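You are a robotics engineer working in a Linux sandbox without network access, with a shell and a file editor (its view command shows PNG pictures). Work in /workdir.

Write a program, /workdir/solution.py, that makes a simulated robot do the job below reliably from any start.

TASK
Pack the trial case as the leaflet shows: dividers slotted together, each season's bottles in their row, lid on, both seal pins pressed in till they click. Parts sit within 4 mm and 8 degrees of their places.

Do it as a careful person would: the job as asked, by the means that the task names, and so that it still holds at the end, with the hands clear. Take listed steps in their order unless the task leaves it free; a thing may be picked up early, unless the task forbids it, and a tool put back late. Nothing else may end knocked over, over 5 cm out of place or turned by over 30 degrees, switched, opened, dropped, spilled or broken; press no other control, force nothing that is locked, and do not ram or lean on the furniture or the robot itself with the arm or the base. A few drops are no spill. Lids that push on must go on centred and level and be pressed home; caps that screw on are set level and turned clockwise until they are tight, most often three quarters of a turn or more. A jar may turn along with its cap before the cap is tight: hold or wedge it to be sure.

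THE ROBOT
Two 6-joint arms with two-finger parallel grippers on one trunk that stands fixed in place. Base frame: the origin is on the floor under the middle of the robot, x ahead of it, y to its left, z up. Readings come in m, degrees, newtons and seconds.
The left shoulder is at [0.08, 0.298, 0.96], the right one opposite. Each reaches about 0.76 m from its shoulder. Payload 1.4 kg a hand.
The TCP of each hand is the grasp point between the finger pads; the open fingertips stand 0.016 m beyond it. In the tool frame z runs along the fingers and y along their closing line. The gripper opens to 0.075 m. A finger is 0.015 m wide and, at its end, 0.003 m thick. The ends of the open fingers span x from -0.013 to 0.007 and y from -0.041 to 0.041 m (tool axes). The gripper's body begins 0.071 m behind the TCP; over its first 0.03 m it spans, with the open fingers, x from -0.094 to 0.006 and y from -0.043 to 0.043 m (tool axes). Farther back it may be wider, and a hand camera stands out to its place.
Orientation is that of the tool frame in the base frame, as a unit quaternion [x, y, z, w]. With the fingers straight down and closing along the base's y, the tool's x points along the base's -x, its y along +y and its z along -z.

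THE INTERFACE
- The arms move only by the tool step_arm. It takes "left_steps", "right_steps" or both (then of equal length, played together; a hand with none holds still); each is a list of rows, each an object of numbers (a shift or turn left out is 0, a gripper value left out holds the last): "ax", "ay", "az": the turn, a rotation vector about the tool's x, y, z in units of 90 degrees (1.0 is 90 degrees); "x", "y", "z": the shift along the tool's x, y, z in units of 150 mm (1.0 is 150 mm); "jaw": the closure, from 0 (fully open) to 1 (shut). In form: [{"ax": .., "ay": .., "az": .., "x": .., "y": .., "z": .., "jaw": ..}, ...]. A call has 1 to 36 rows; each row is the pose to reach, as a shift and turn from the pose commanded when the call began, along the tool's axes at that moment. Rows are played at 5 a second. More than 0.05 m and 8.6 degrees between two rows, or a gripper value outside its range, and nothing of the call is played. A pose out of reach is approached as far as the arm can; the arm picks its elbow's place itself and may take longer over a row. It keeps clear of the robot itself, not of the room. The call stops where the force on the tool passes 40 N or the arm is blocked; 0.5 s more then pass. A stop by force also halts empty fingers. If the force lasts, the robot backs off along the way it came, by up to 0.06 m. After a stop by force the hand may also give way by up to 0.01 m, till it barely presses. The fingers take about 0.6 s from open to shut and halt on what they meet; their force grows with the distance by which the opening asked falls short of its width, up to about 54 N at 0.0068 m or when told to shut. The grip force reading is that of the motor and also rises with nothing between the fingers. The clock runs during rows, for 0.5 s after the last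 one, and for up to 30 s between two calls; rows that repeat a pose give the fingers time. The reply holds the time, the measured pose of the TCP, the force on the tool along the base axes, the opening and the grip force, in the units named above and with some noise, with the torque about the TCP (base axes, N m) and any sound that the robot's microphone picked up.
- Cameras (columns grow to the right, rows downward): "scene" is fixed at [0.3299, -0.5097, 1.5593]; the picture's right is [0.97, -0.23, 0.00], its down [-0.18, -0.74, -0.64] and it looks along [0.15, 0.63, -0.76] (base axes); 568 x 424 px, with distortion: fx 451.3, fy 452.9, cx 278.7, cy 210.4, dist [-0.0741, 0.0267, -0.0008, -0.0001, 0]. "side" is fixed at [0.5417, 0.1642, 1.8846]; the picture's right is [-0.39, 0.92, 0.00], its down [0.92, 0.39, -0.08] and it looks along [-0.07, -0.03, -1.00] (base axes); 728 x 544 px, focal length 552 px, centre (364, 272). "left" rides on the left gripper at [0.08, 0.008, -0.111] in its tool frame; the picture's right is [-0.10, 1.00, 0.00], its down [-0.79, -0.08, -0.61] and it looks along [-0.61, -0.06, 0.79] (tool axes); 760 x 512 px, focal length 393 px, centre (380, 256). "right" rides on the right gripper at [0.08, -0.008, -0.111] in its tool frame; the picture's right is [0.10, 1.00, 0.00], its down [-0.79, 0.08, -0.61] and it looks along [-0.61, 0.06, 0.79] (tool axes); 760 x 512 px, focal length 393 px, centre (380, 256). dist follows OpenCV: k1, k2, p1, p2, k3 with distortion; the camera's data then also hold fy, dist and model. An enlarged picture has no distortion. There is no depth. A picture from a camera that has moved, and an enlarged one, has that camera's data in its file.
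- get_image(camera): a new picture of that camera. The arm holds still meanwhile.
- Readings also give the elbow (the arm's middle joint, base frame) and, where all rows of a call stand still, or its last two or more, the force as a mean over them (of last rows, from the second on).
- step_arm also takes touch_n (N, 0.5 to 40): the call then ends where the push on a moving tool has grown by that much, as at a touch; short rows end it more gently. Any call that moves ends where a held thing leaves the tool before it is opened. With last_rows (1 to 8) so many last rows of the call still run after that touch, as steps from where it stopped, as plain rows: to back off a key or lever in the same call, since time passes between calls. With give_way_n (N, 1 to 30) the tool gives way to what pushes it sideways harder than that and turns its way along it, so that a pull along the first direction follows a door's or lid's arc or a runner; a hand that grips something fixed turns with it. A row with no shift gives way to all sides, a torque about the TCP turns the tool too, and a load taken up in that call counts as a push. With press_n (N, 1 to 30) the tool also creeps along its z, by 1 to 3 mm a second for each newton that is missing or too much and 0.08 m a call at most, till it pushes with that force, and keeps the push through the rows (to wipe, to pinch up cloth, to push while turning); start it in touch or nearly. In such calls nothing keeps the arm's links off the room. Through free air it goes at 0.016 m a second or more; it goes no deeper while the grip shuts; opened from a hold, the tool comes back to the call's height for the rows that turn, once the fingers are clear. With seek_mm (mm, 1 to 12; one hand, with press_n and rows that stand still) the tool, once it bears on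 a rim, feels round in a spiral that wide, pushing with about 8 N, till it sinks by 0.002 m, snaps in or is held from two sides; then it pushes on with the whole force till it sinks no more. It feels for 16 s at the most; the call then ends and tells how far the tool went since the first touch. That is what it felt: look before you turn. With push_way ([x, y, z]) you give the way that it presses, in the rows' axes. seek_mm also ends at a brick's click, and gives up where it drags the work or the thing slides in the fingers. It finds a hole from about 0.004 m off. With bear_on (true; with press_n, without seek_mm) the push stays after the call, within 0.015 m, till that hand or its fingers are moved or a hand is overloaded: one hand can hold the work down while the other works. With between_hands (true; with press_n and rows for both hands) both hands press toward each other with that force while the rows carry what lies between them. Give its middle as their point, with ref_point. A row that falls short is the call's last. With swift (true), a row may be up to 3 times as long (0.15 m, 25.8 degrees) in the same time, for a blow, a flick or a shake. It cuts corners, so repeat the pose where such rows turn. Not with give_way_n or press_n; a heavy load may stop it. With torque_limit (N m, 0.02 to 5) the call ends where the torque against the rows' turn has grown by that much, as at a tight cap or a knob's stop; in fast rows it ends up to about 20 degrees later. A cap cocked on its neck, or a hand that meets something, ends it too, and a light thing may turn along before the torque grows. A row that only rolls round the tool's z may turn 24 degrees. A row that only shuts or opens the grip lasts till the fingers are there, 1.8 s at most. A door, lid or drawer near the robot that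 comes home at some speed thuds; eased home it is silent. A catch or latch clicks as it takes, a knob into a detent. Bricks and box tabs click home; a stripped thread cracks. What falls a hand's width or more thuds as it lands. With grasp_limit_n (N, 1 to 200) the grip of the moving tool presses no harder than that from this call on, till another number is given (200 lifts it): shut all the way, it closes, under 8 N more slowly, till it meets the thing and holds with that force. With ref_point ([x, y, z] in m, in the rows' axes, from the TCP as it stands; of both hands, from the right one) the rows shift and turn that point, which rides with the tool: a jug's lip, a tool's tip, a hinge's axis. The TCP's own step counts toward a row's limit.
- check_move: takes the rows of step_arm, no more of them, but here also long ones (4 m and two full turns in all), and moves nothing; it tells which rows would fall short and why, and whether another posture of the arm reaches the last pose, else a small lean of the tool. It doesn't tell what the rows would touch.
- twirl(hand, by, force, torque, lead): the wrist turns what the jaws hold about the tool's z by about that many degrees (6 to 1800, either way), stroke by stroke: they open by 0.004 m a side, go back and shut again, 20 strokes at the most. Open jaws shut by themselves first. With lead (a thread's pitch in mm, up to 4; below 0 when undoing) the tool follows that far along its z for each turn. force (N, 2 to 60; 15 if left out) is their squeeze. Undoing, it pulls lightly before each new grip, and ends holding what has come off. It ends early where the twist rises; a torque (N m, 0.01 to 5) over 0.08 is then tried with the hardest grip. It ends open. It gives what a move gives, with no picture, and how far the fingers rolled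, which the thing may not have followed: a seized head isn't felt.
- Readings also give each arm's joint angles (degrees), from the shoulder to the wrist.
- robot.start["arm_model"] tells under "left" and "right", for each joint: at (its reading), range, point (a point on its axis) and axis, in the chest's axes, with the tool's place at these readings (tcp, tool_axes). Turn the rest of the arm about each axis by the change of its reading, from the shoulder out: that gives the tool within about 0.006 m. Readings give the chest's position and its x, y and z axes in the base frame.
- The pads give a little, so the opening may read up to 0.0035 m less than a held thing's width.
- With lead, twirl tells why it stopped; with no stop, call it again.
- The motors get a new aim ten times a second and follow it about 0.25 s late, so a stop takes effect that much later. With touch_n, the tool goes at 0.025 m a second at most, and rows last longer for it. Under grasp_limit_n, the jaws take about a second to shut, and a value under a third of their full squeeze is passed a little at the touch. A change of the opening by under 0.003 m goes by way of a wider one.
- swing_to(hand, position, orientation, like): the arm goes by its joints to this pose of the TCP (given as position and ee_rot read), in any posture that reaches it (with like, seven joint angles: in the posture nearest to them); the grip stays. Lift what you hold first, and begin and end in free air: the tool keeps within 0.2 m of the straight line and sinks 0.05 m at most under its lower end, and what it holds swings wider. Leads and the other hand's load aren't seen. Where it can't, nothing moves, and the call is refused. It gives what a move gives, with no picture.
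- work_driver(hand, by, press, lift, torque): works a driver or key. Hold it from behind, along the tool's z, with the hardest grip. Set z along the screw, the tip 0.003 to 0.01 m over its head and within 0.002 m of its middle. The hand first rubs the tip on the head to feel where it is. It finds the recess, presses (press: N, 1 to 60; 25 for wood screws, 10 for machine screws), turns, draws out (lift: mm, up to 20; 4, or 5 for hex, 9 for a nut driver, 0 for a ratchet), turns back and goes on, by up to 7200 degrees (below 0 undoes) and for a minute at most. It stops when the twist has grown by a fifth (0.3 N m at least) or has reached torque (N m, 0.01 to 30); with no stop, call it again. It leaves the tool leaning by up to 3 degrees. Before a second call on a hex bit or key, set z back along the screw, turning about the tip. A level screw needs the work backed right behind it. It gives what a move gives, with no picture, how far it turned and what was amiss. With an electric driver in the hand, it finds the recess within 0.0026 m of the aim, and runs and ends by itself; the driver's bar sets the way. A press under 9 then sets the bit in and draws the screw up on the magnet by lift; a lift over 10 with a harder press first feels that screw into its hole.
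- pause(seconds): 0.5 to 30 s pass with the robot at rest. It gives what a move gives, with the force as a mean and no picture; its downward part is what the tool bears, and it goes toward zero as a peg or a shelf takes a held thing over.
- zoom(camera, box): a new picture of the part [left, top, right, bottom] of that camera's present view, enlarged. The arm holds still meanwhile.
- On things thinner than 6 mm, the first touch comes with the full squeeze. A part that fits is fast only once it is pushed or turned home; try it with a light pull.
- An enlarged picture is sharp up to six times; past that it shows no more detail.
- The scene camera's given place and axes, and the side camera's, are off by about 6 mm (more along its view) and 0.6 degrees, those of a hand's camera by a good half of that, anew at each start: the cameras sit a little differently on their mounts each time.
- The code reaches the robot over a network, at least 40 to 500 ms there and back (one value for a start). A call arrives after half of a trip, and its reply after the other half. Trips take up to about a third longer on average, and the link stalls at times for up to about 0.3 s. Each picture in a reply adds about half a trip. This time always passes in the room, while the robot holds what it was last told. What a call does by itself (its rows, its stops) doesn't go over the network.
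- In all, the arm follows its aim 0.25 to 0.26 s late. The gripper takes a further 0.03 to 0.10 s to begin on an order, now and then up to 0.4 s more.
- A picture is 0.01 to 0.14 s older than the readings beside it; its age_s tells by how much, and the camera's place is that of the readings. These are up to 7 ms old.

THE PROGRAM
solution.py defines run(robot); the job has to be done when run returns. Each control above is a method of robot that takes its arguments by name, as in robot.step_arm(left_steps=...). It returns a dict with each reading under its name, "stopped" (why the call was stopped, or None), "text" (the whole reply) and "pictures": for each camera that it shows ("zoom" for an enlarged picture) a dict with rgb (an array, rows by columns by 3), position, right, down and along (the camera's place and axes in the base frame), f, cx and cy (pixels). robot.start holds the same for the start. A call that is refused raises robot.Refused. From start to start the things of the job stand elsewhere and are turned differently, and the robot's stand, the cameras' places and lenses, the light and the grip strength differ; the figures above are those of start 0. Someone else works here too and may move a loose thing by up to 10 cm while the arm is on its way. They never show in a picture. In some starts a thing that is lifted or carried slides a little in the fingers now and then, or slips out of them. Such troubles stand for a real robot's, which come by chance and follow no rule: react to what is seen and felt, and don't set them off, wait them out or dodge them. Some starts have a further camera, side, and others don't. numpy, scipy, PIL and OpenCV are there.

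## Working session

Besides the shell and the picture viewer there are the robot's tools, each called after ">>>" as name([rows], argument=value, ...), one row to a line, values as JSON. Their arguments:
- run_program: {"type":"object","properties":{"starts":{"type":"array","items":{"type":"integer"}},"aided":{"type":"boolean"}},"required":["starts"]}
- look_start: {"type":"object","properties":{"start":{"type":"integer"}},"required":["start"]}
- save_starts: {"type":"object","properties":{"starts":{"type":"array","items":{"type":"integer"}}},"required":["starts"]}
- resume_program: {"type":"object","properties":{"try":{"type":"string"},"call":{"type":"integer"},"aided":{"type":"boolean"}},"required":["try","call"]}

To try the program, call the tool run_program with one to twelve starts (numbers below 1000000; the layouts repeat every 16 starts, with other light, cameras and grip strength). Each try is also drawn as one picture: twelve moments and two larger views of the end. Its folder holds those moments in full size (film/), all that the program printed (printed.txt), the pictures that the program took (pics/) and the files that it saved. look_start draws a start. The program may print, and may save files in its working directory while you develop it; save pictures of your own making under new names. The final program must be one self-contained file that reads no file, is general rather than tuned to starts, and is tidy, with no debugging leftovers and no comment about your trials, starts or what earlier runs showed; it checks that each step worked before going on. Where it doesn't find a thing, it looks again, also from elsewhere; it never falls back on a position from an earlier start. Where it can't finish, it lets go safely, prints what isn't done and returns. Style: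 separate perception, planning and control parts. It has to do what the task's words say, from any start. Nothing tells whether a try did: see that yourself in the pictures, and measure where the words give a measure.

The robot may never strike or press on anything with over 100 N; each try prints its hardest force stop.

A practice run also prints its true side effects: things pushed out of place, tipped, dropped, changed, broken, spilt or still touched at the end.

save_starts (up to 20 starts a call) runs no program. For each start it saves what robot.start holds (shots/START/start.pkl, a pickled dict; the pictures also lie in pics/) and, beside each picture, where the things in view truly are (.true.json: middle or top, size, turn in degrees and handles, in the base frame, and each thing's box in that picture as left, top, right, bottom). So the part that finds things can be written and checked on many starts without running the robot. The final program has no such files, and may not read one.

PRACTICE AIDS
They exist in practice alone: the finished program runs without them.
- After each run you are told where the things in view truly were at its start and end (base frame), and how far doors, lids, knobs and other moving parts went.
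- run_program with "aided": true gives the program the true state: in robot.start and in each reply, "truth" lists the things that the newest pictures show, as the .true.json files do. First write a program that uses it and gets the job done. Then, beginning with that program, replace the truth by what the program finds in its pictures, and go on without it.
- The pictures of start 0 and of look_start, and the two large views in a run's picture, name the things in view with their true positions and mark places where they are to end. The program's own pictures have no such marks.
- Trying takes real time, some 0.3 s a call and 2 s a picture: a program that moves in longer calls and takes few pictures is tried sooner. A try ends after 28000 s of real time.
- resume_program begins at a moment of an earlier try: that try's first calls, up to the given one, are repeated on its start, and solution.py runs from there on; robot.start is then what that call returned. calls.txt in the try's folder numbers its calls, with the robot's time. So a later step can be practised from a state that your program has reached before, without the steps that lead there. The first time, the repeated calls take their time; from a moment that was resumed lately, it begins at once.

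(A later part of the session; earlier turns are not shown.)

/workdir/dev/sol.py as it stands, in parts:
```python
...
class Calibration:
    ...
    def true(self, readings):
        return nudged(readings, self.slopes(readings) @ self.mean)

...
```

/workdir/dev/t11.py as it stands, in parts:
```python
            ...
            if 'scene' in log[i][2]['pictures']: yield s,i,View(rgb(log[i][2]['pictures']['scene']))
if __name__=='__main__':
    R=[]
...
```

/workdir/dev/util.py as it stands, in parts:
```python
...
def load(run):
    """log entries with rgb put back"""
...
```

View /workdir/runs/036_start208/film.png

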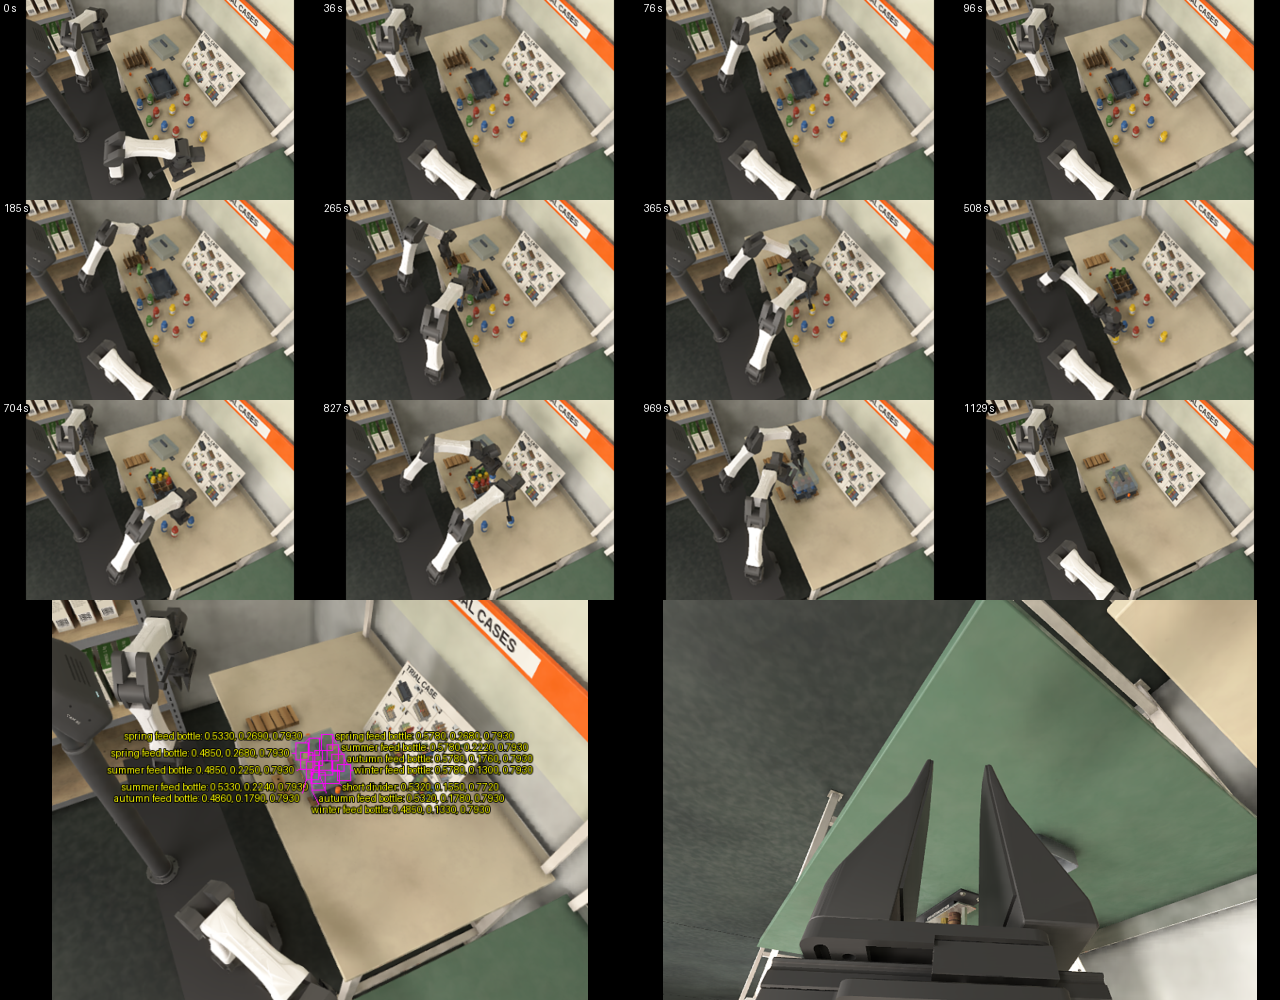

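```bash
cd /workdir && python3 -c "
import cv2
print(cv2.imread('runs/036_start208/film.png').shape)" && ls runs/036_start208/film runs/036_start208/pics | tail -60 && grep -n "def " solution.py | sed -n 1,250p
```

```text
(1000, 1280, 3)
603_left.json
603_left.png
604_right.json
604_right.png
605_zoom.json
605_zoom.png
606_zoom.json
606_zoom.png
610_left.json
610_left.png
611_right.json
611_right.png
612_zoom.json
612_zoom.png
613_zoom.json
613_zoom.png
615_left.json
615_left.png
616_zoom.json
616_zoom.png
627_left.json
627_left.png
628_zoom.json
628_zoom.png
630_left.json
630_left.png
631_zoom.json
631_zoom.png
640_left.json
640_left.png
641_right.json
641_right.png
642_zoom.json
642_zoom.png
643_zoom.json
643_zoom.png
654_left.json
654_left.png
655_right.json
655_right.png
656_zoom.json
656_zoom.png
657_zoom.json
657_zoom.png
661_left.json
661_left.png
662_right.json
662_right.png
663_zoom.json
663_zoom.png
664_zoom.json
664_zoom.png
667_right.json
667_right.png
668_zoom.json
668_zoom.png
678_right.json
678_right.png
679_zoom.json
679_zoom.png
28:def rot(vector):
32:def rotvec(matrix):
36:def norm(v):
40:def unit(v):
44:def wrap(angle, period=2 * np.pi):
48:def pose(position=(0, 0, 0), axes=np.eye(3)):
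55:def carry(frame, points):
61:def shifted(frame, shift):
65:def nudged(frame, twist):
70:def swung(frame, pivot, twist):
75:def twist_to(frame, goal):
80:def between(frame, goal, step, turn=7 * DEG):
87:def lean_of(frame):
92:def spread(shift, turn):
97:def twist_map(origin, frame):
103:def corners(low, high):
107:def circle(count):
112:def spins(degrees):
117:def grid(low, high, step, z):
129:    def moved(self, frame):
132:    def distance(self, points):
134:        def outside(a, b):
140:    def screens(self, eye, points, margin=0.0):
151:def box(corner_a, corner_b):
156:def cylinder(radius, low, high):
169:    def __init__(self, step=4):
174:    def add(self, points, tangents, face_a, face_b, radius=0):
178:    def line(self, start, end, face_a, face_b, radius=0):
186:    def box(self, corner_a, corner_b, radius=0):
195:    def fill(self, corner_a, corner_b, inset=0.1):
200:    def hole(self, middle, radius):
204:    def outline(self, eye):
221:    def __init__(self, profile, step=2.5):
225:    def outline(self, eye):
270:def hand_axes(yaw=0.0, tilt=0.0):
275:def mirrored(points, side):
280:def finger_shape(side, opening):
301:def gripper_bodies(side, opening):
312:def hand_balls(side, opening):
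355:    def bulk(self):
372:    def blocks(self):
376:    def middle(self):
379:    def rests_at(self, goal):
388:def grips(points, tilts, depths=(7,)):
394:def rings(*circles):
398:def case_kind():
425:def divider_kind(name, half, slots, slot_span, grip_places):
445:def rack_kind():
455:def holder_kind():
465:def lid_kind():
479:def closed_case_kind():
491:def leaflet_kind():
542:    def __init__(self, picture):
559:    def eye(self):
562:    def pixels(self, points):
566:    def project(self, points):
569:    def hide(self, points):
573:    def shows(self, pixels, border=3):
578:def lookup(image, pixels):
584:def sample(image, pixels):
589:def draw_hull(mask, pixels, margin=2, value=1):
595:def thinned(outline, count):
599:def edge_candidates(view, pixels, normals, reach, keep=4):
619:    def __init__(self, view):
632:    def score(self, frames, points, tangents, tolerance):
649:    def visible(self, frame):
671:    def support(self):
675:    def merit(self):
679:def fit_edges(sights, place, doubt, reaches=(10, 5, 3), guess=np.zeros(6)):
708:def search_edges(sights, place, doubt):
731:def fit_part(part, views, doubt, screens=(), method=fit_edges, pivot=None, **options):
741:def locate(part, views, doubt, screens, pivot):
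758:def extent(part, view, screens):
763:def best_views(part, views, count, screens=()):
765:    def worth(view):
771:def find_among(kind, frames, views, screens):
780:def bench_spots(area=BENCH_AREA):
784:def dark_spots(view):
793:def find_by_outline(kind, views, yaws, spots, screens=()):
820:def fit_camera(view, part, base, doubt, screens=(), method=fit_edges):
827:def fit_mount(side, mount, views):
844:    def __init__(self, view):
854:    def read(self, points, colour):
860:    def explain(self, part):
867:def resting_frames(kind):
874:def colour_share(tints, points, colour, screens=()):
886:def shows_colour(part, colour, views):
891:def colour_guesses(kind, colour, tints):
901:def find_by_colour(wanted, views, known):
929:def best_rest(kind, frames, views, screens):
951:    def __init__(self, start, side):
968:    def posture(self, tools):
982:        def angle(v, a, b):
993:    def joints(self, tools):
996:    def tools(self, joints):
1003:    def ease(self, tools):
1011:    def within_reach(self, tools):
1022:    def balls(self, tools):
1030:    def error_slopes(self, tools):
1037:    def give(self, tools):
1056:    def __init__(self, linkage):
1063:    def slopes(self, readings):
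1072:    def true(self, readings):
1075:    def aim(self, tools):
1082:    def doubt(self, readings):
1086:    def learn(self, reading, twist, covariance):
1093:    def take_stand_shift(self):
1117:    def __lt__(self, other):
1124:    def __init__(self, arms, parts):
1129:    def other(self, arm):
1132:    def blocks(self, *ignored):
1136:    def balls(arm, tools, opening):
1141:    def gap(self, middles, radii, *ignored):
1153:    def clearance(self, arm, tools, opening, *ignored):
1156:    def apart(self, arm, tools, other_tool):
1163:    def raised(self, arm, tools, extra):
1171:    def detour(self, arm, goal, radius, extra):
1182:    def route(self, arm, goal):
1184:        def room(way):
1200:    def aloft(arm, yaw=60):
1205:    def viewpoints(self, arm, target, distances, tilts=(0, 10, 20, 30)):
1213:    def calibration_poses(self, arm, case, count):
1227:    def screened(self, tools, target, *ignored):
1233:    def overview(self, target, distances, count=1):
1248:    def approach_view(self, move):
1257:    def side_view(self, arm, target):
1272:    def approach_opening(self, move):
1279:    def strain(self, arm, part, tools, steadiness, askew=0.0):
1300:    def grip_options(self, part, frames, steadiness, swivels=(0,)):
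1311:    def first_move(self, part, goal, rests=(), direct=True):
1326:    def free_spots(self, part, count):
1340:    def resting_places(self, part):
1350:    def lying_places(self, part):
1356:    def next_move(self, parts, goal):
1366:    def rough_grips(self, arm, pin, yaw):
1377:    def rough_move(self, pin):
1392:    def drag(self, lid):
1411:    def way_out(self, arm):
1420:    def pick_strain(self, part):
1423:    def shut_in(self, case):
1432:def paced(frames, step=42 * MM, turn=7.5 * DEG):
1452:    def __init__(self, part, what):
1462:    def __init__(self, robot, side, readings):
1471:    def read(self, name):
1475:    def reading(self):
1479:    def tool(self):
1483:    def opening(self):
1487:    def load_points(self):
1492:    def weight(self):
1496:    def push(self):
1500:    def aim(self, tools):
1503:    def bearing(self, readings, force):
1507:    def play(self, commands, opening=None):
1534:    def follow(self, tools, opening=None):
1542:    def head_for(self, tool, step=10 * MM):
1547:    def miss(self, tool):
1551:    def settle(self, tool):
1558:    def hover(self, tool, tolerance=1.3 * MM):
1567:    def rise(self, height):
1570:    def relax(self):
1574:    def lower(self, tool, force, stage):
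1584:    def insert(self, tool, asides, force):
1604:    def press_home(self):
1613:    def slide(self, shift, force):
1619:    def set_fingers(self, opening):
1622:    def release(self):
1629:    def look(self):
1634:    def close_up(self, view, point):
1646:    def placed(self, view):
1655:    def set_camera(self, view, tool, covariance):
1672:    def __init__(self, robot):
1683:    def first(self, kind):
1686:    def open_steps(self):
1689:    def wanted(self):
1696:    def travel(self, arm, goal, opening=None):
1707:    def park(self, *arms):
1715:    def scene_view(self):
1722:    def learn(self, arm, view, method=fit_edges):
1734:    def look(self, arm):
1745:    def look_at(self, places, distances, count=1):
1755:    def look_around(self, xs=(-0.12, 0.12), ys=(-0.52, -0.26, 0, 0.3), count=1):
1759:    def look_again(self):
1763:    def sight(self, part, arms, doubt, pivot=None):
1779:    def case_sightings(self):
1781:        def match(view):
1791:    def calibrate(self, arm):
1808:    def calibrate_both(self):
1821:    def get_ready(self):
1833:    def find_stand(self, kind, area, views):
1843:    def survey(self):
1861:    def find_lid(self, views):
1866:    def find_parts(self, views):
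1879:    def search(self):
1893:    def grasp(self, move):
1915:    def measure_hold(self, arm, viewers):
1921:    def place(self, move):
1926:        def tool(height):
1949:    def seal(self, pin, goal):
1961:    def draw_near(self, lid, arm, tool, shift):
1969:    def let_go(self, move):
1976:    def lay_out(self, pin):
1984:    def forget(self, part):
1988:    def early_move(self):
1998:    def advance(self):
2031:    def recover(self, mishap):
2039:    def pack(self):
2054:    def withdraw(self):
2063:def run(robot):
```

```bash
cd /workdir && export OMP_NUM_THREADS=1 && sed -n 1500,1535p solution.py && sed -n 1600,1612p solution.py && sed -n 1945,1962p solution.py && sed -n 1995,2072p solution.py
```

```text
    def aim(self, tools):
        return self.linkage.within_reach(self.calibration.aim(tools))

    def bearing(self, readings, force):
        """The commands at which the arm comes to these readings while it bears down with a force."""
        return self.linkage.within_reach(nudged(readings, (self.weight - force) * self.linkage.give(readings)))

    def play(self, commands, opening=None):
        """Sends the commanded frames as rows, and notes what became of the load."""
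        stops = [self.command, *commands]
        frames = [frame for a, b in zip(stops, stops[1:]) for frame in between(a, b, 48 * MM, 8.4 * DEG)] + stops[-1:]
        for first in range(0, len(frames), 36):
            chunk = np.array(frames[first:first + 36])
            steps = inverse(self.command) @ chunk
            numbers = np.c_[steps[:, :3, 3] / 0.15, rotvec(steps[:, :3, :3]) / (90 * DEG)]
            rows = [dict(zip(("x", "y", "z", "ax", "ay", "az"), row)) for row in numbers.tolist()]
            if opening is not None:
                rows[0]["jaw"] = float(np.clip(1 - opening / FULL_OPENING, 0, 1))
            try:
                reply = self.robot.step_arm(**{f"{self.side}_steps": rows})
            except self.robot.Refused as refusal:
                raise Mishap(f"the {self.side} arm refused a move: {refusal}") from refusal
            self.readings.update(reply)
            self.command = self.reading if reply["stopped"] else chunk[-1]
            part = self.load
            if part and self.opening < 0.25 * part.kind.width:
                self.load = None
                raise Missing(part, "left the fingers")
            if part:
                part.frame = self.tool @ self.hold
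                part.clicked |= any(sound in str(reply.get("heard")) for sound in ("snap", "click"))
            if reply["stopped"]:
                raise Mishap(f"the {self.side} arm {reply['stopped']}")

    def follow(self, tools, opening=None):
        """Moves through free air."""
                seat = shifted(self.tool, (tool - self.tool)[2, 3] * EZ)
            self.rise(max(mouth - height, 0) + 4 * MM)
        return False

    def press_home(self):
        """Bears straight down on the load, harder and harder till it clicks."""
        seat = self.reading
        for _ in range(10):
            drift = twist_to(self.reading, seat) * [1, 1, 0, 1, 1, 1]
            self.play([nudged(self.command, 0.7 * drift - 3.5 * self.linkage.give(seat))])
            if self.load.clicked or self.push > 28 or seat[2, 3] - self.reading[2, 3] > 9 * MM:
                break

                return
            arm.follow(between(arm.tool, tool(kind.rise + 5 * MM), 10 * MM))
        raise Mishap(f"the {kind.name} doesn't go in")

    def seal(self, pin, goal):
        """Takes the pin that stands in its hole in the steadiest grip, and presses it in."""
        move = self.planner.first_move(pin, goal)
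        self.grasp(move)
        move.arm.press_home()
        move.arm.release()
        if not (self.sight(pin, [move.arm], spread(2, 1.5)) or pin.clicked):
            raise Missing(pin, "has left its hole")
        if not (pin.clicked or pin.rests_at(goal) and pin.frame[2, 3] < goal[2, 3] - MM):
            raise Mishap("the pin didn't click")
        pin.frame = goal

    def draw_near(self, lid, arm, tool, shift):
        """Slides the lid toward the robot with a finger on its top; it has to be found again afterwards."""
                    return move
        return None

    def advance(self):
        """Makes the next move of the packing order."""
        kind, colour, place = self.open_steps()[0]
        goal = self.case.frame @ place
        if self.last_seen or self.wanted()[kind, colour]:
            self.search()
        parts = [part for part in self.parts if part.kind is kind and part.colour == colour and not part.packed]
        if not parts:
            raise Mishap(f"no {kind.name} is to be found")
        parts = [part for part in parts if norm((part.middle - goal[:3, 3])[:2]) < 30 * MM] or parts
        part = parts[0]
        if not part.rests_at(goal):
            move = self.early_move() or self.planner.next_move(parts, goal)
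            drag = kind is LID and self.planner.pick_strain(part) > 3.4 and self.planner.drag(part)
            if drag:
                self.draw_near(part, *drag)
                return
            part = move.part
            if kind is PIN and not np.isfinite(move.cost):
                self.lay_out(part)
                return
            self.grasp(move)
            self.shut_in.pop(part, None)
            move.arm.rise(30 * MM)
            self.place(move)
            if not move.final:
                return
        if kind is PIN:
            self.seal(part, goal)
        if not part.rests_at(goal):
            raise Mishap(f"the {kind.name} isn't seated")
        part.packed = True

    def recover(self, mishap):
        """Frees the hands, and forgets the place of a part that has gone astray."""
        if isinstance(mishap, Missing):
            self.forget(mishap.part)
        for arm in self.arms:
            if arm.load:
                self.place(self.planner.way_out(arm))

    def pack(self):
        """Works through the packing order, and tries again after mishaps till a step has taken too many moves."""
        tries, mishap = collections.Counter(), None
        while self.open_steps():
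            tries[len(self.open_steps())] += 1
            if max(tries.values()) > 10:
                raise mishap or Mishap("the moves lead nowhere")
            try:
                if mishap:
                    self.recover(mishap)
                mishap = None
                self.advance()
            except Mishap as trouble:
                mishap = trouble

    def withdraw(self):
        """Frees the hands and parks them."""
        for arm in self.arms * 2:
            with contextlib.suppress(Mishap, ValueError):
                if arm.load:
                    self.let_go(self.planner.way_out(arm))
                self.park(arm)


def run(robot):
    job = Job(robot)
    try:
        job.survey()
        job.pack()
    except Exception as trouble:  # whatever stops the job, the hands still have to let go and get clear
        print(f"Stopped: {trouble}.")
    job.withdraw()
    undone = [f"{colour or ''} {kind.name}".strip() for kind, colour, _ in job.open_steps()]
    print(f"Not packed: {', '.join(undone)}." if undone else "The case is packed and sealed.")
```

```bash
cd /workdir && export OMP_NUM_THREADS=1 && for d in runs/035_* runs/036_*; do echo $d $(ls $d/film | tail -1) $(ls $d/pics/*zoom.png | sort | tail -1 | xargs basename) $(cmp -s $d/solution.py solution.py && echo same) $(awk '{$1="";$2="";$3="";$4=""; if (length($0)>5) print}' $d/calls.txt | sort | uniq -c | tr '\n' ';' | cut -c1-200); done; python3 -c "
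import cv2,glob
print(cv2.imread(sorted(glob.glob('runs/036_start208/film/*'))[-1]).shape)"; cat runs/036_start208/pics/000_scene.json 2>/dev/null | head -c 700; ls runs/036_start208/pics | head
```

```text
runs/035_start200 11_1188s.png 671_zoom.png same
runs/035_start201 11_1377s.png 758_zoom.png same
runs/035_start202 11_1271s.png 649_zoom.png same
runs/035_start203 11_1223s.png 738_zoom.png same
runs/035_start204 11_1070s.png 663_zoom.png same
runs/035_start205 11_1227s.png 674_zoom.png same
runs/035_start206 11_1453s.png 794_zoom.png same
runs/035_start207 11_1418s.png 779_zoom.png same
runs/036_start208 11_1129s.png 679_zoom.png same
runs/036_start209 11_1152s.png 644_zoom.png same
runs/036_start210 11_1171s.png 651_zoom.png same
runs/036_start211 11_1203s.png 680_zoom.png same
runs/036_start212 11_1032s.png 638_zoom.png same
runs/036_start213 11_1174s.png 710_zoom.png same
runs/036_start214 11_1128s.png 709_zoom.png same
runs/036_start215 11_1259s.png 711_zoom.png same
(400, 640, 3)
{"position": [0.138, -0.6381, 2.0049], "right": [0.9179, -0.3968, 0.0], "down": [-0.3325, -0.7691, -0.5458], "along": [0.2166, 0.501, -0.8379], "f": 478.4, "cx": 278.7, "cy": 210.4, "fy": 480.1, "dist": [-0.0741, 0.0267, -0.0008, -0.0001, 0], "model": "radial", "age_s": 0.076}000_left.json
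000_left.png
000_right.json
000_right.png
000_scene.json
000_scene.png
000_side.json
000_side.png
002_scene.json
002_scene.png
```

```bash
cd /workdir && export OMP_NUM_THREADS=1 && python3 - <<'E'
import cv2,glob,numpy as np
T=[]
for d in sorted(glob.glob('runs/035_*')+glob.glob('runs/036_*')):
    f=sorted(glob.glob(d+'/pics/*_zoom.png'))[-1]
    im=cv2.imread(f); h,w=im.shape[:2]
    im=cv2.resize(im,(400,int(400*h/w)),interpolation=cv2.INTER_AREA)
    c=np.zeros((300,400,3),np.uint8); c[:min(300,im.shape[0])]=im[:300]
    cv2.putText(c,d[-3:],(5,20),0,0.7,(0,0,255),2); T.append(c)
cv2.imwrite('tmp/endzoom.png',np.vstack([np.hstack(T[k:k+4]) for k in range(0,16,4)]))
E
ls shots | head -3; python3 -c "
import json,glob
f=glob.glob('shots/*/pics/*.true.json')[0]
j=json.load(open(f)); print(f); print([ (x.get('name') if isinstance(x,dict) else x) for x in (j if isinstance(j,list) else j.get('things',j))])"
```

```text
0
1
10
shots/3/pics/000_side.true.json
['long divider', 'long divider', 'short divider', 'short divider', 'short divider', 'spring feed bottle', 'spring feed bottle', 'spring feed bottle', 'summer feed bottle', 'summer feed bottle', 'summer feed bottle', 'autumn feed bottle', 'autumn feed bottle', 'autumn feed bottle', 'winter feed bottle', 'winter feed bottle']
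```

View /workdir/tmp/endzoom.png

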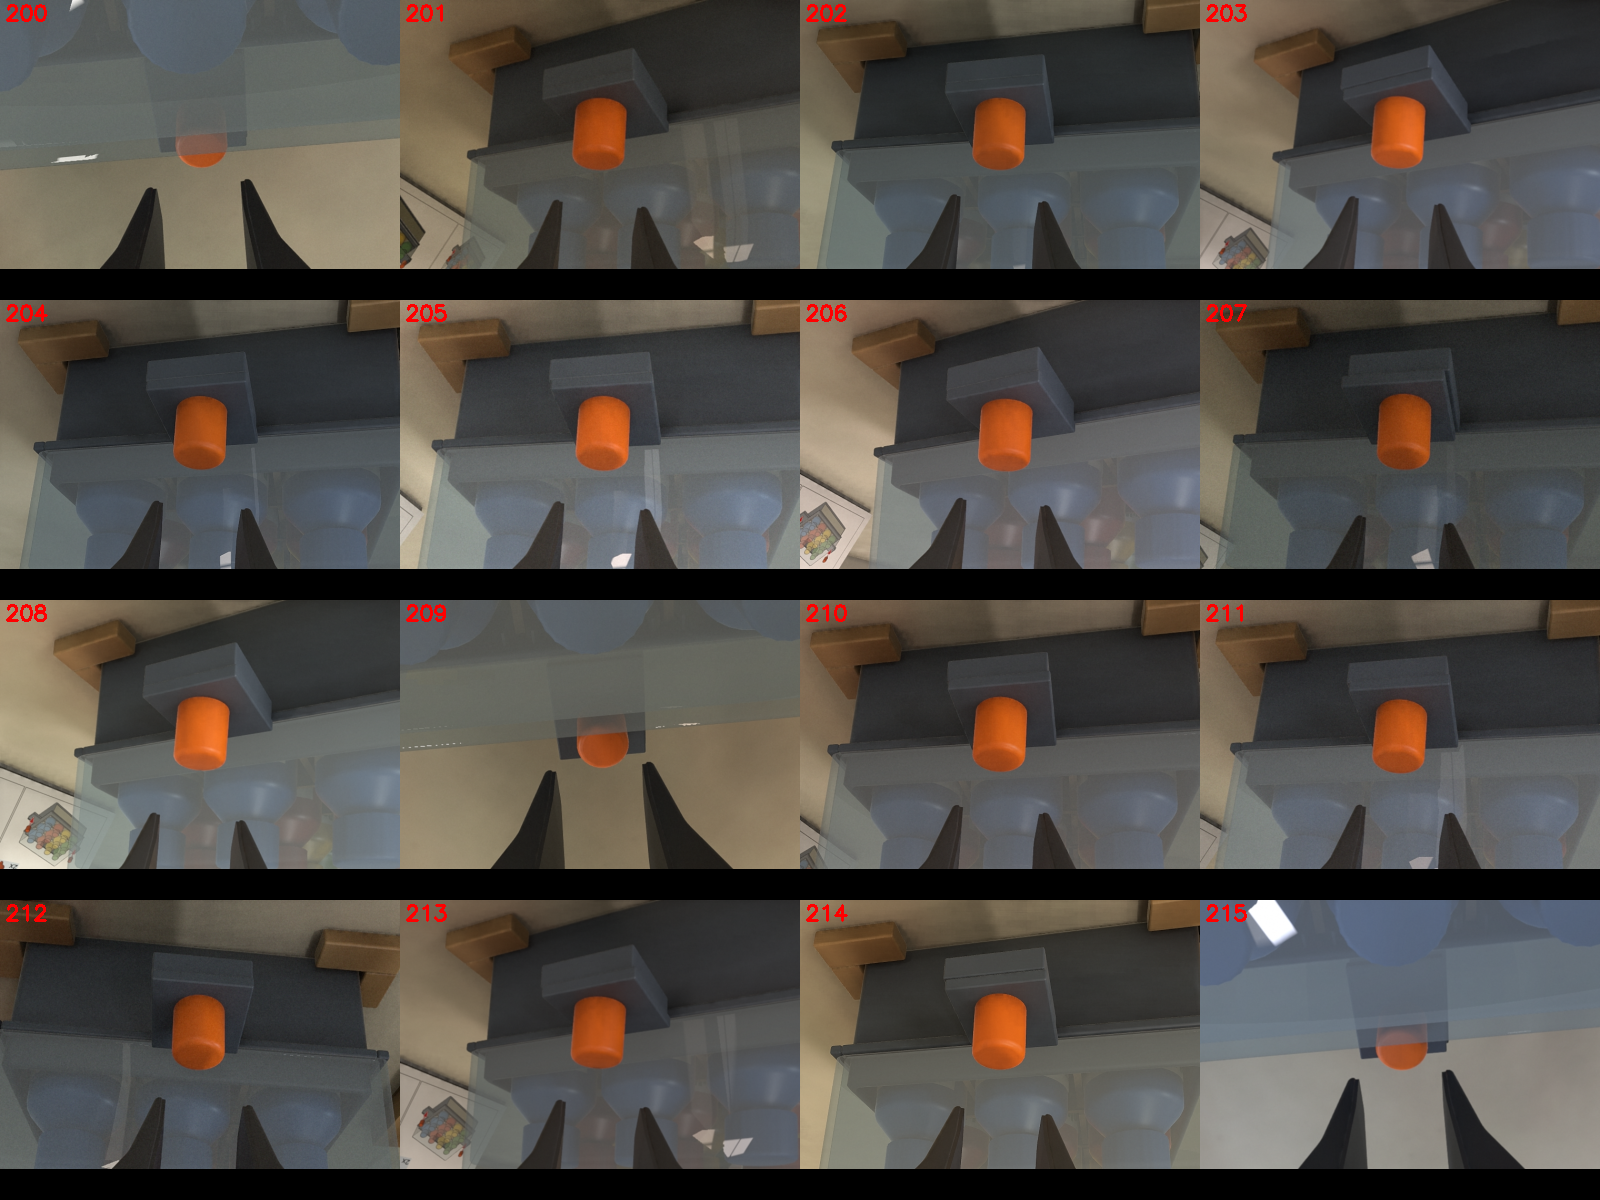

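```bash
cd /workdir && export OMP_NUM_THREADS=1 && grep -n "PIN" solution.py | head -12; sed -n 1715,1722p solution.py; sed -n 1879,1948p solution.py; sed -n 1619,1628p solution.py; python3 - <<'E'
import glob,os
for d in sorted(glob.glob('runs/035_*')+glob.glob('runs/036_*')):
    print(d[-3:], [os.path.basename(f)[:3] for f in sorted(glob.glob(d+'/pics/*_scene.png'))])
E
```

```text
382:        if self.kind is PIN:
515:PIN = Kind("pin", Round([(1.35, 0), (2.77, 2.9), (2.77, 13), (8.36, 13.01), (8.36, 29.6), (7.95, 30.6), (7, 31)], 1.2),
520:STANDS = {PIN: (HOLDER, [(0, -28, 6), (0, 28, 6)]),
523:PIN_CATCH = 47.5  # a pin's tip rests 2.3 mm higher before it clicks, and as much lower afterwards
531:    + [(PIN, "orange", pose(np.array([0, y, PIN_CATCH]) * MM)) for y in (122.5, -122.5)])
934:            for frame in frames[firsts[:18 if kind is PIN else 4]]]
1352:        if part.kind not in (BOTTLE, PIN):
1362:        if move.cost > 9 and kind in (BOTTLE, PIN):
1369:        across = (carry(pin.frame, PIN.bulk) - pin.middle) @ axes[0, :, 1]
1384:        goals = np.array(self.lying_places(pin))[:, None, None] @ tipped @ PIN.symmetries[:, None]
1427:        strains = {part: later.pick_strain(part) for part in self.parts if part.kind in (BOTTLE, PIN)
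1766:        if part.kind is PIN:
    def scene_view(self):
        """A picture from the scene camera, with the hands out of the way."""
        self.park(*self.arms)
        view = View(self.robot.get_image(camera="scene")["pictures"]["scene"])
        view.pose = self.scene_pose
        return view

    def learn(self, arm, view, method=fit_edges):
    def search(self):
        """Looks for the wanted parts: where one was last seen, then all over the bench, then from still more sides."""
        lost, views = self.last_seen, []
        places = [np.r_[lost.middle[:2], BENCH]] if lost else []
        for more in (lambda: self.look_at(places, (0.32, 0.38), 3), self.look_around, self.look_again):
            views += more()
            if views:
                self.find_parts(views)
            if not self.wanted():
                break
        self.last_seen = None

    # ---- Moving a part

    def grasp(self, move):
        """Looks at the part from close by, shuts the fingers on it and checks their opening."""
        arm, part, kind = move.arm, move.part, move.part.kind
        if not np.isfinite(move.cost):
            raise Missing(part, "is out of reach")
        opening = self.planner.approach_opening(move)
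        self.travel(arm, self.planner.approach_view(move), opening)
        if not self.sight(part, [arm], spread(kind.scatter, (0.5, 0.5, 3 + 5 * lean_of(part.frame)))):
            raise Missing(part, "isn't where it was")
        tool = part.frame @ move.approach
        if norm(twist_to(arm.tool, tool) * [1, 1, 0, 0.1, 0.1, 0.1]) > 25 * MM:
            self.travel(arm, shifted(tool, 45 * MM * EZ))
        arm.hover(shifted(tool, 24 * MM * EZ), 2 * MM)
        if not arm.settle(tool):
            raise Missing(part, "isn't free to be taken")
        arm.set_fingers(0)
        if not max(kind.width - 4 * MM, MM) < arm.opening < kind.width + move.askew + 2 * MM:
            arm.set_fingers(opening)
            raise Missing(part, "isn't between the fingers")
        arm.load = part
        arm.hold = nudged(np.eye(4), twist_to(inverse(tool) @ arm.tool, np.eye(4)) * [1, 0, 1, 0, 1, 0]) @ move.hold

    def measure_hold(self, arm, viewers):
        """Measures how the load sits in the fingers. Tells whether it shows."""
        shows = self.sight(arm.load, viewers, spread((4, 1, 4), (0.5, 5, 0.5)), arm.tool @ pose(7 * MM * EZ))
        arm.hold = inverse(arm.tool) @ arm.load.frame
        return shows

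    def place(self, move):
        """Sets the load down at the goal while the other hand watches from the side, and looks where it has got to."""
        arm, other, part, kind = move.arm, self.planner.other(move.arm), move.part, move.part.kind
        viewers = [arm, other] if kind is PIN else [other, arm]

        def tool(height):
            return shifted(move.goal, height * EZ) @ inverse(arm.hold)

        self.travel(arm, tool(kind.rise + 5 * MM))
        self.travel(other, self.planner.side_view(other, part.frame[:3, 3]), FULL_OPENING)
        for attempt, asides in enumerate(self.ASIDES):
            if not self.measure_hold(arm, viewers):
                raise Mishap(f"the {kind.name} doesn't show in the fingers")
            if move.final and self.planner.clearance(arm, tool(0)[None], arm.opening) < -MM:
                raise Mishap(f"the {kind.name} has turned too far in the fingers")
            arm.hover(tool(kind.rise), 2.5 * MM)
            seated = arm.insert(tool(0), asides, kind.force * (1 + 0.25 * attempt))
            if seated and kind is PIN:
                arm.relax()
                seated = self.measure_hold(arm, viewers) and part.rests_at(move.goal)
            if seated:
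                arm.release()
                if not self.sight(part, viewers, spread(2, 1)):
                    raise Missing(part, "isn't where it was set down")
                return
            arm.follow(between(arm.tool, tool(kind.rise + 5 * MM), 10 * MM))
        raise Mishap(f"the {kind.name} doesn't go in")

    def set_fingers(self, opening):
        self.play([self.command], opening)

    def release(self):
        """Opens the fingers a little and lifts them off the load."""
        self.relax()
        kind, self.load = self.load.kind, None
        self.set_fingers(max(kind.width, self.opening) + min(kind.slack, 14 * MM))
        self.rise(40 * MM)

200 ['000', '004', '068']
201 ['000', '004', '068']
202 ['000', '004', '068']
203 ['000', '004', '066']
204 ['000', '004', '067']
205 ['000', '004', '068']
206 ['000', '004', '067', '597', '611']
207 ['000', '004', '068']
208 ['000', '002', '065']
209 ['000', '004', '067']
210 ['000', '004', '068']
211 ['000', '004', '068']
212 ['000', '002', '065']
213 ['000', '004', '067']
214 ['000', '004', '067']
215 ['000', '004', '067']
```

```bash
cd /workdir && tail -110 runs/036_start209/calls.txt | awk '{printf "%s:%s ", $1, substr($4,1,1)}'; echo; ls runs/036_start209/pics/*.png | tail -50 | xargs -n1 basename | tr '\n' ' '; head -12 runs/036_start209/calls.txt; cat runs/036_start209/pics/644_zoom.json
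```

```text
486:s 487:s 488:s 489:s 490:s 491:s 492:g 493:g 494:s 495:s 496:g 497:z 498:s 499:s 500:s 501:s 502:s 503:s 504:g 505:g 506:z 507:z 508:s 509:s 510:s 511:s 512:s 513:s 514:s 515:s 516:g 517:g 518:z 519:z 520:s 521:s 522:s 523:g 524:g 525:z 526:z 527:s 528:g 529:z 530:s 531:s 532:s 533:s 534:s 535:s 536:s 537:s 538:s 539:s 540:g 541:z 542:s 543:s 544:g 545:z 546:s 547:s 548:s 549:s 550:s 551:s 552:s 553:g 554:g 555:z 556:z 557:s 558:s 559:s 560:s 561:s 562:s 563:s 564:s 565:s 566:s 567:g 568:g 569:z 570:z 571:s 572:s 573:s 574:g 575:g 576:z 577:z 578:s 579:g 580:z 581:s 582:s 583:s 584:s 585:s 586:s 587:s 588:s 589:s 590:s 591:s 592:g 593:z 594:s 595:s 
469_right.png 470_left.png 483_right.png 484_left.png 486_right.png 497_left.png 498_right.png 516_left.png 517_right.png 519_left.png 527_right.png 528_left.png 541_right.png 542_left.png 545_left.png 546_zoom.png 553_left.png 554_right.png 555_zoom.png 556_zoom.png 566_left.png 567_right.png 568_zoom.png 569_zoom.png 573_left.png 574_right.png 575_zoom.png 576_zoom.png 578_left.png 579_zoom.png 590_left.png 591_zoom.png 594_left.png 595_zoom.png 604_left.png 605_right.png 606_zoom.png 607_zoom.png 618_left.png 619_right.png 620_zoom.png 621_zoom.png 625_left.png 626_right.png 627_zoom.png 628_zoom.png 630_left.png 631_zoom.png 643_left.png 644_zoom.png 1 3.3 s step_arm
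2 6.7 s step_arm
3 6.9 s get_image
4 16.3 s step_arm
5 16.5 s get_image
6 20.4 s step_arm
7 20.6 s get_image
8 23.0 s step_arm
9 23.2 s get_image
10 26.1 s step_arm
11 26.4 s get_image
12 29.4 s step_arm
{"position": [0.4363, 0.2107, 0.9672], "right": [0.9904, -0.1325, 0.0376], "down": [-0.1252, -0.7528, 0.6463], "along": [-0.0573, -0.6448, -0.7622], "f": 971.2, "cx": 354.0, "cy": 430.4, "age_s": 0.033}
```

```bash
cd /workdir && export OMP_NUM_THREADS=1 && cat > tmp/seq.py <<'E'
import glob,os,re,json,cv2,numpy as np
def load(d):
    calls=[l.split() for l in open(d+'/calls.txt')]
    s=''.join(c[3][0] for c in calls)
    pics=[f for f in sorted(glob.glob(d+'/pics/*.png')) if not os.path.basename(f).startswith('000')]
    idx=[i for i,c in enumerate(s) if c in 'gz']
    return calls,s,pics,idx
if __name__=='__main__':
    T=[]
    for d in sorted(glob.glob('runs/035_*')+glob.glob('runs/036_*')):
        calls,s,pics,idx=load(d)
        m=dict(zip(idx[::-1],pics[::-1]))
        ends=[x.end(1)-1 for x in re.finditer(r'(?=(sgzs{7,}gzs))',s)]
        ends=[e-1 for e in ends]
        print(d[-3:],len(idx),len(pics),[(e+1,os.path.basename(m.get(e,'?'))) for e in ends[-4:]])
        im=cv2.imread(m[ends[-2]]); h,w=im.shape[:2]
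        im=cv2.resize(im,(400,int(400*h/w)),interpolation=cv2.INTER_AREA)
        c=np.zeros((272,400,3),np.uint8); c[:min(272,im.shape[0])]=im[:272]
        cv2.putText(c,d[-3:]+' '+os.path.basename(m[ends[-2]])[:-4],(5,20),0,0.7,(0,0,255),2); T.append(c)
    cv2.imwrite('tmp/pin1.png',np.vstack([np.hstack(T[k:k+4]) for k in range(0,16,4)]))
E
python3 tmp/seq.py
```

```text
200 150 150 [(559, '610_zoom.png'), (618, '671_zoom.png')]
201 171 171 [(610, '664_zoom.png'), (701, '758_zoom.png')]
202 150 150 [(547, '599_zoom.png'), (596, '649_zoom.png')]
203 162 162 [(634, '686_zoom.png'), (684, '738_zoom.png')]
204 150 150 [(563, '613_zoom.png'), (612, '663_zoom.png')]
205 154 154 [(568, '621_zoom.png'), (620, '674_zoom.png')]
206 185 185 [(635, '689_zoom.png'), (738, '794_zoom.png')]
207 171 171 [(675, '731_zoom.png'), (722, '779_zoom.png')]
208 159 159 [(577, '628_zoom.png'), (627, '679_zoom.png')]
209 150 150 [(541, '591_zoom.png'), (593, '644_zoom.png')]
210 150 150 [(546, '597_zoom.png'), (599, '651_zoom.png')]
211 150 150 [(570, '622_zoom.png'), (626, '680_zoom.png')]
212 150 150 [(541, '590_zoom.png'), (588, '638_zoom.png')]
213 155 155 [(604, '657_zoom.png'), (656, '710_zoom.png')]
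214 164 164 [(606, '657_zoom.png'), (656, '709_zoom.png')]
215 160 160 [(606, '658_zoom.png'), (658, '711_zoom.png')]
```

View /workdir/tmp/pin1.png

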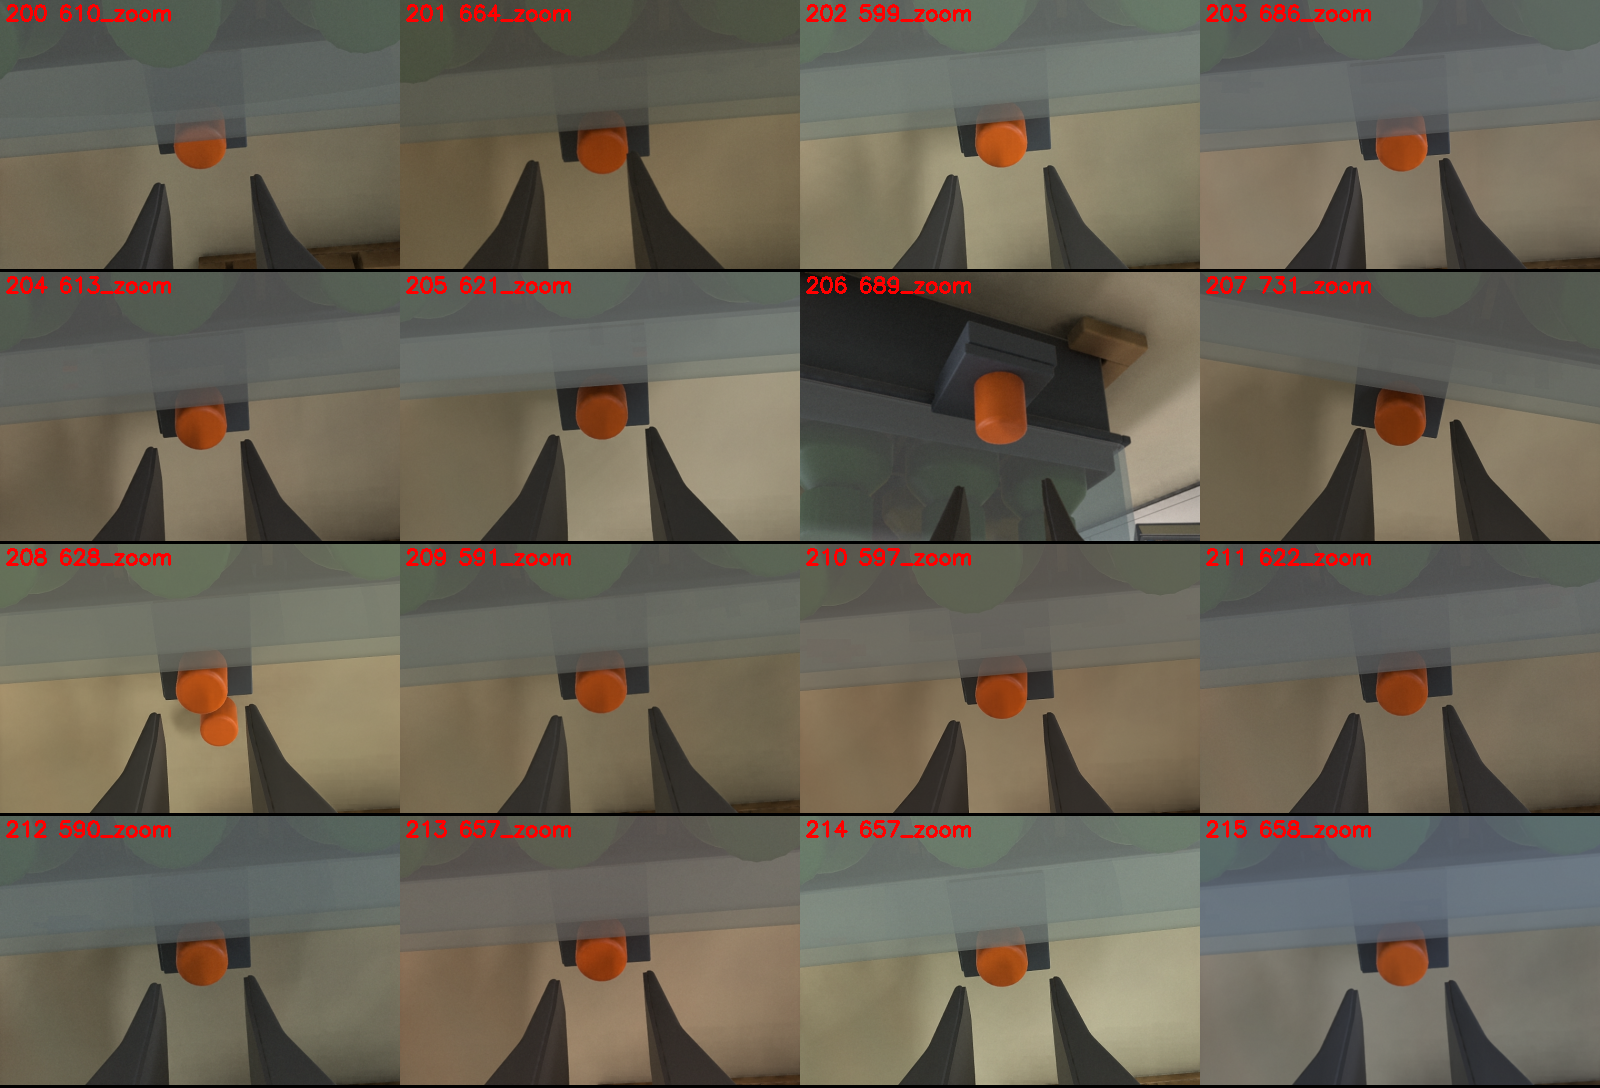

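```bash
cd /workdir && cp solution.py bak/solution_final.py && md5sum bak/solution_final.py && cat > solution.py <<'E'
def run(robot):
    print("heard:", robot.start.get("heard"), "| clock", robot.start.get("clock"))
E
sed -n 534,541p runs/036_start209/calls.txt
```

```text
26f40551fe031c641ece62d55092e612  bak/solution_final.py
534 1056.5 s step_arm
535 1057.6 s step_arm
536 1058.7 s step_arm
537 1060.2 s step_arm
538 1061.6 s step_arm
539 1063.5 s step_arm
540 1063.7 s get_image
541 1064.0 s zoom
```

>>> resume_program(try="036_start209", call=536)

```text
start 209: the program ran to its end; ended at 1059 s after 0 calls; force stops 0; side effects: trial seal0 is still touched; picture: runs/037_start209/film.png
truly, at the start (base frame, m): long divider middle [0.393, 0.54, 0.774], turned -90.0 degrees; long divider middle [0.429, 0.54, 0.774], turned -90.0 degrees; short divider middle [0.285, 0.54, 0.774], turned -90.0 degrees; short divider middle [0.321, 0.54, 0.774], turned -90.0 degrees; short divider middle [0.357, 0.54, 0.774], turned -90.0 degrees; spring feed bottle middle [0.575, -0.063, 0.789], turned 94.0 degrees; spring feed bottle middle [0.373, -0.059, 0.789], turned -84.0 degrees; spring feed bottle middle [0.442, -0.272, 0.789], turned 157.0 degrees; summer feed bottle middle [0.549, -0.127, 0.789], turned -77.0 degrees; summer feed bottle middle [0.551, 0.05, 0.789], turned 57.0 degrees; summer feed bottle middle [0.27, -0.232, 0.789], turned 90.0 degrees; autumn feed bottle middle [0.237, -0.001, 0.789], turned 98.0 degrees; autumn feed bottle middle [0.464, -0.12, 0.789], turned 80.0 degrees; autumn feed bottle middle [0.264, 0.132, 0.789], turned -160.0 degrees; winter feed bottle middle [0.498, -0.053, 0.789], turned 166.0 degrees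; winter feed bottle middle [0.403, 0.057, 0.789], turned 149.0 degrees
truly, at the end (base frame, m): long divider middle [0.454, 0.25, 0.772], turned 90.0 degrees; long divider middle [0.408, 0.25, 0.772], turned 90.0 degrees; short divider middle [0.431, 0.204, 0.772], turned 180.0 degrees; short divider middle [0.431, 0.25, 0.772], turned 180.0 degrees; short divider middle [0.431, 0.296, 0.772], turned 180.0 degrees; spring feed bottle middle [0.433, 0.319, 0.793], turned 123.0 degrees; spring feed bottle middle [0.478, 0.319, 0.793], turned -39.0 degrees; spring feed bottle middle [0.387, 0.318, 0.793], turned -173.0 degrees; summer feed bottle middle [0.384, 0.272, 0.793], turned -33.0 degrees; summer feed bottle middle [0.478, 0.273, 0.793], turned 146.0 degrees; summer feed bottle middle [0.433, 0.273, 0.793], turned -151.0 degrees; autumn feed bottle middle [0.432, 0.227, 0.793], turned 82.0 degrees; autumn feed bottle middle [0.387, 0.226, 0.793], turned 170.0 degrees; autumn feed bottle middle [0.478, 0.226, 0.793], turned -176.0 degrees; winter feed bottle middle [0.386, 0.183, 0.793], turned -179.0 degrees; winter feed bottle middle [0.432, 0.181, 0.793], turned 134.0 degrees
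heard: snap | clock 1058.7
```

>>> resume_program(try="036_start209", call=588)

```text
start 209: the program ran to its end; ended at 1136 s after 0 calls; force stops 0; side effects: trial seal1 is still touched; picture: runs/038_start209/film.png
truly, at the start (base frame, m): long divider middle [0.393, 0.54, 0.774], turned -90.0 degrees; long divider middle [0.429, 0.54, 0.774], turned -90.0 degrees; short divider middle [0.285, 0.54, 0.774], turned -90.0 degrees; short divider middle [0.321, 0.54, 0.774], turned -90.0 degrees; short divider middle [0.357, 0.54, 0.774], turned -90.0 degrees; spring feed bottle middle [0.575, -0.063, 0.789], turned 94.0 degrees; spring feed bottle middle [0.373, -0.059, 0.789], turned -84.0 degrees; spring feed bottle middle [0.442, -0.272, 0.789], turned 157.0 degrees; summer feed bottle middle [0.549, -0.127, 0.789], turned -77.0 degrees; summer feed bottle middle [0.551, 0.05, 0.789], turned 57.0 degrees; summer feed bottle middle [0.27, -0.232, 0.789], turned 90.0 degrees; autumn feed bottle middle [0.237, -0.001, 0.789], turned 98.0 degrees; autumn feed bottle middle [0.464, -0.12, 0.789], turned 80.0 degrees; autumn feed bottle middle [0.264, 0.132, 0.789], turned -160.0 degrees; winter feed bottle middle [0.498, -0.053, 0.789], turned 166.0 degrees; winter feed bottle middle [0.403, 0.057, 0.789], turned 149.0 degrees
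truly, at the end (base frame, m): long divider middle [0.454, 0.25, 0.772], turned 90.0 degrees; long divider middle [0.408, 0.25, 0.772], turned 90.0 degrees; short divider middle [0.431, 0.296, 0.772], turned 180.0 degrees; spring feed bottle middle [0.433, 0.319, 0.793], turned 123.0 degrees; spring feed bottle middle [0.478, 0.318, 0.793], turned -39.0 degrees; spring feed bottle middle [0.387, 0.318, 0.793], turned -173.0 degrees; summer feed bottle middle [0.384, 0.272, 0.793], turned -33.0 degrees; summer feed bottle middle [0.478, 0.273, 0.793], turned 146.0 degrees; summer feed bottle middle [0.433, 0.273, 0.793], turned -151.0 degrees; autumn feed bottle middle [0.432, 0.227, 0.793], turned 82.0 degrees; autumn feed bottle middle [0.387, 0.226, 0.793], turned 170.0 degrees; autumn feed bottle middle [0.477, 0.226, 0.793], turned -176.0 degrees; winter feed bottle middle [0.386, 0.183, 0.793], turned -179.0 degrees; winter feed bottle middle [0.432, 0.181, 0.793], turned 134.0 degrees; winter feed bottle middle [0.478, 0.18, 0.793], turned 180.0 degrees; case lid middle [0.43, 0.249, 0.831], turned -90.0 degrees
heard: snap | clock 1135.7
```

>>> resume_program(try="035_start207", call=670)

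```text
start 207: the program ran to its end; ended at 1336 s after 0 calls; force stops 0; side effects: trial seal1 is still touched; picture: runs/039_start207/film.png
truly, at the start (base frame, m): long divider middle [0.493, 0.44, 0.774], turned -90.0 degrees; long divider middle [0.529, 0.44, 0.774], turned -90.0 degrees; short divider middle [0.385, 0.44, 0.774], turned -90.0 degrees; short divider middle [0.421, 0.44, 0.774], turned -90.0 degrees; short divider middle [0.457, 0.44, 0.774], turned -90.0 degrees; spring feed bottle middle [0.427, -0.262, 0.789], turned 126.0 degrees; spring feed bottle middle [0.528, -0.186, 0.789], turned -76.0 degrees; spring feed bottle middle [0.718, -0.13, 0.789], turned -68.0 degrees; summer feed bottle middle [0.638, -0.214, 0.789], turned -82.0 degrees; summer feed bottle middle [0.708, 0.013, 0.789], turned 49.0 degrees; summer feed bottle middle [0.357, -0.381, 0.789], turned -30.0 degrees; autumn feed bottle middle [0.373, 0.015, 0.789], turned -128.0 degrees; autumn feed bottle middle [0.453, -0.379, 0.789], turned 139.0 degrees; autumn feed bottle middle [0.698, 0.165, 0.789], turned -91.0 degrees; winter feed bottle middle [0.643, -0.34, 0.789], turned -142.0 degrees; winter feed bottle middle [0.367, -0.084, 0.789], turned 158.0 degrees
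truly, at the end (base frame, m): long divider middle [0.554, 0.149, 0.772], turned 90.0 degrees; long divider middle [0.508, 0.149, 0.772], turned 90.0 degrees; short divider middle [0.531, 0.104, 0.772], turned 180.0 degrees; short divider middle [0.531, 0.15, 0.772], turned 180.0 degrees; short divider middle [0.531, 0.195, 0.772], turned 180.0 degrees; spring feed bottle middle [0.576, 0.218, 0.793], turned 171.0 degrees; spring feed bottle middle [0.531, 0.217, 0.793], turned -29.0 degrees; spring feed bottle middle [0.485, 0.217, 0.793], turned -37.0 degrees; summer feed bottle middle [0.533, 0.173, 0.793], turned -52.0 degrees; summer feed bottle middle [0.487, 0.173, 0.793], turned 48.0 degrees; summer feed bottle middle [0.578, 0.172, 0.793], turned 60.0 degrees; autumn feed bottle middle [0.578, 0.126, 0.793], turned -84.0 degrees; autumn feed bottle middle [0.533, 0.128, 0.793], turned -160.0 degrees; autumn feed bottle middle [0.487, 0.126, 0.793], turned -58.0 degrees; winter feed bottle middle [0.486, 0.082, 0.793], turned -97.0 degrees; winter feed bottle middle [0.578, 0.081, 0.793], turned -156.0 degrees
heard: snap | clock 1335.5
```

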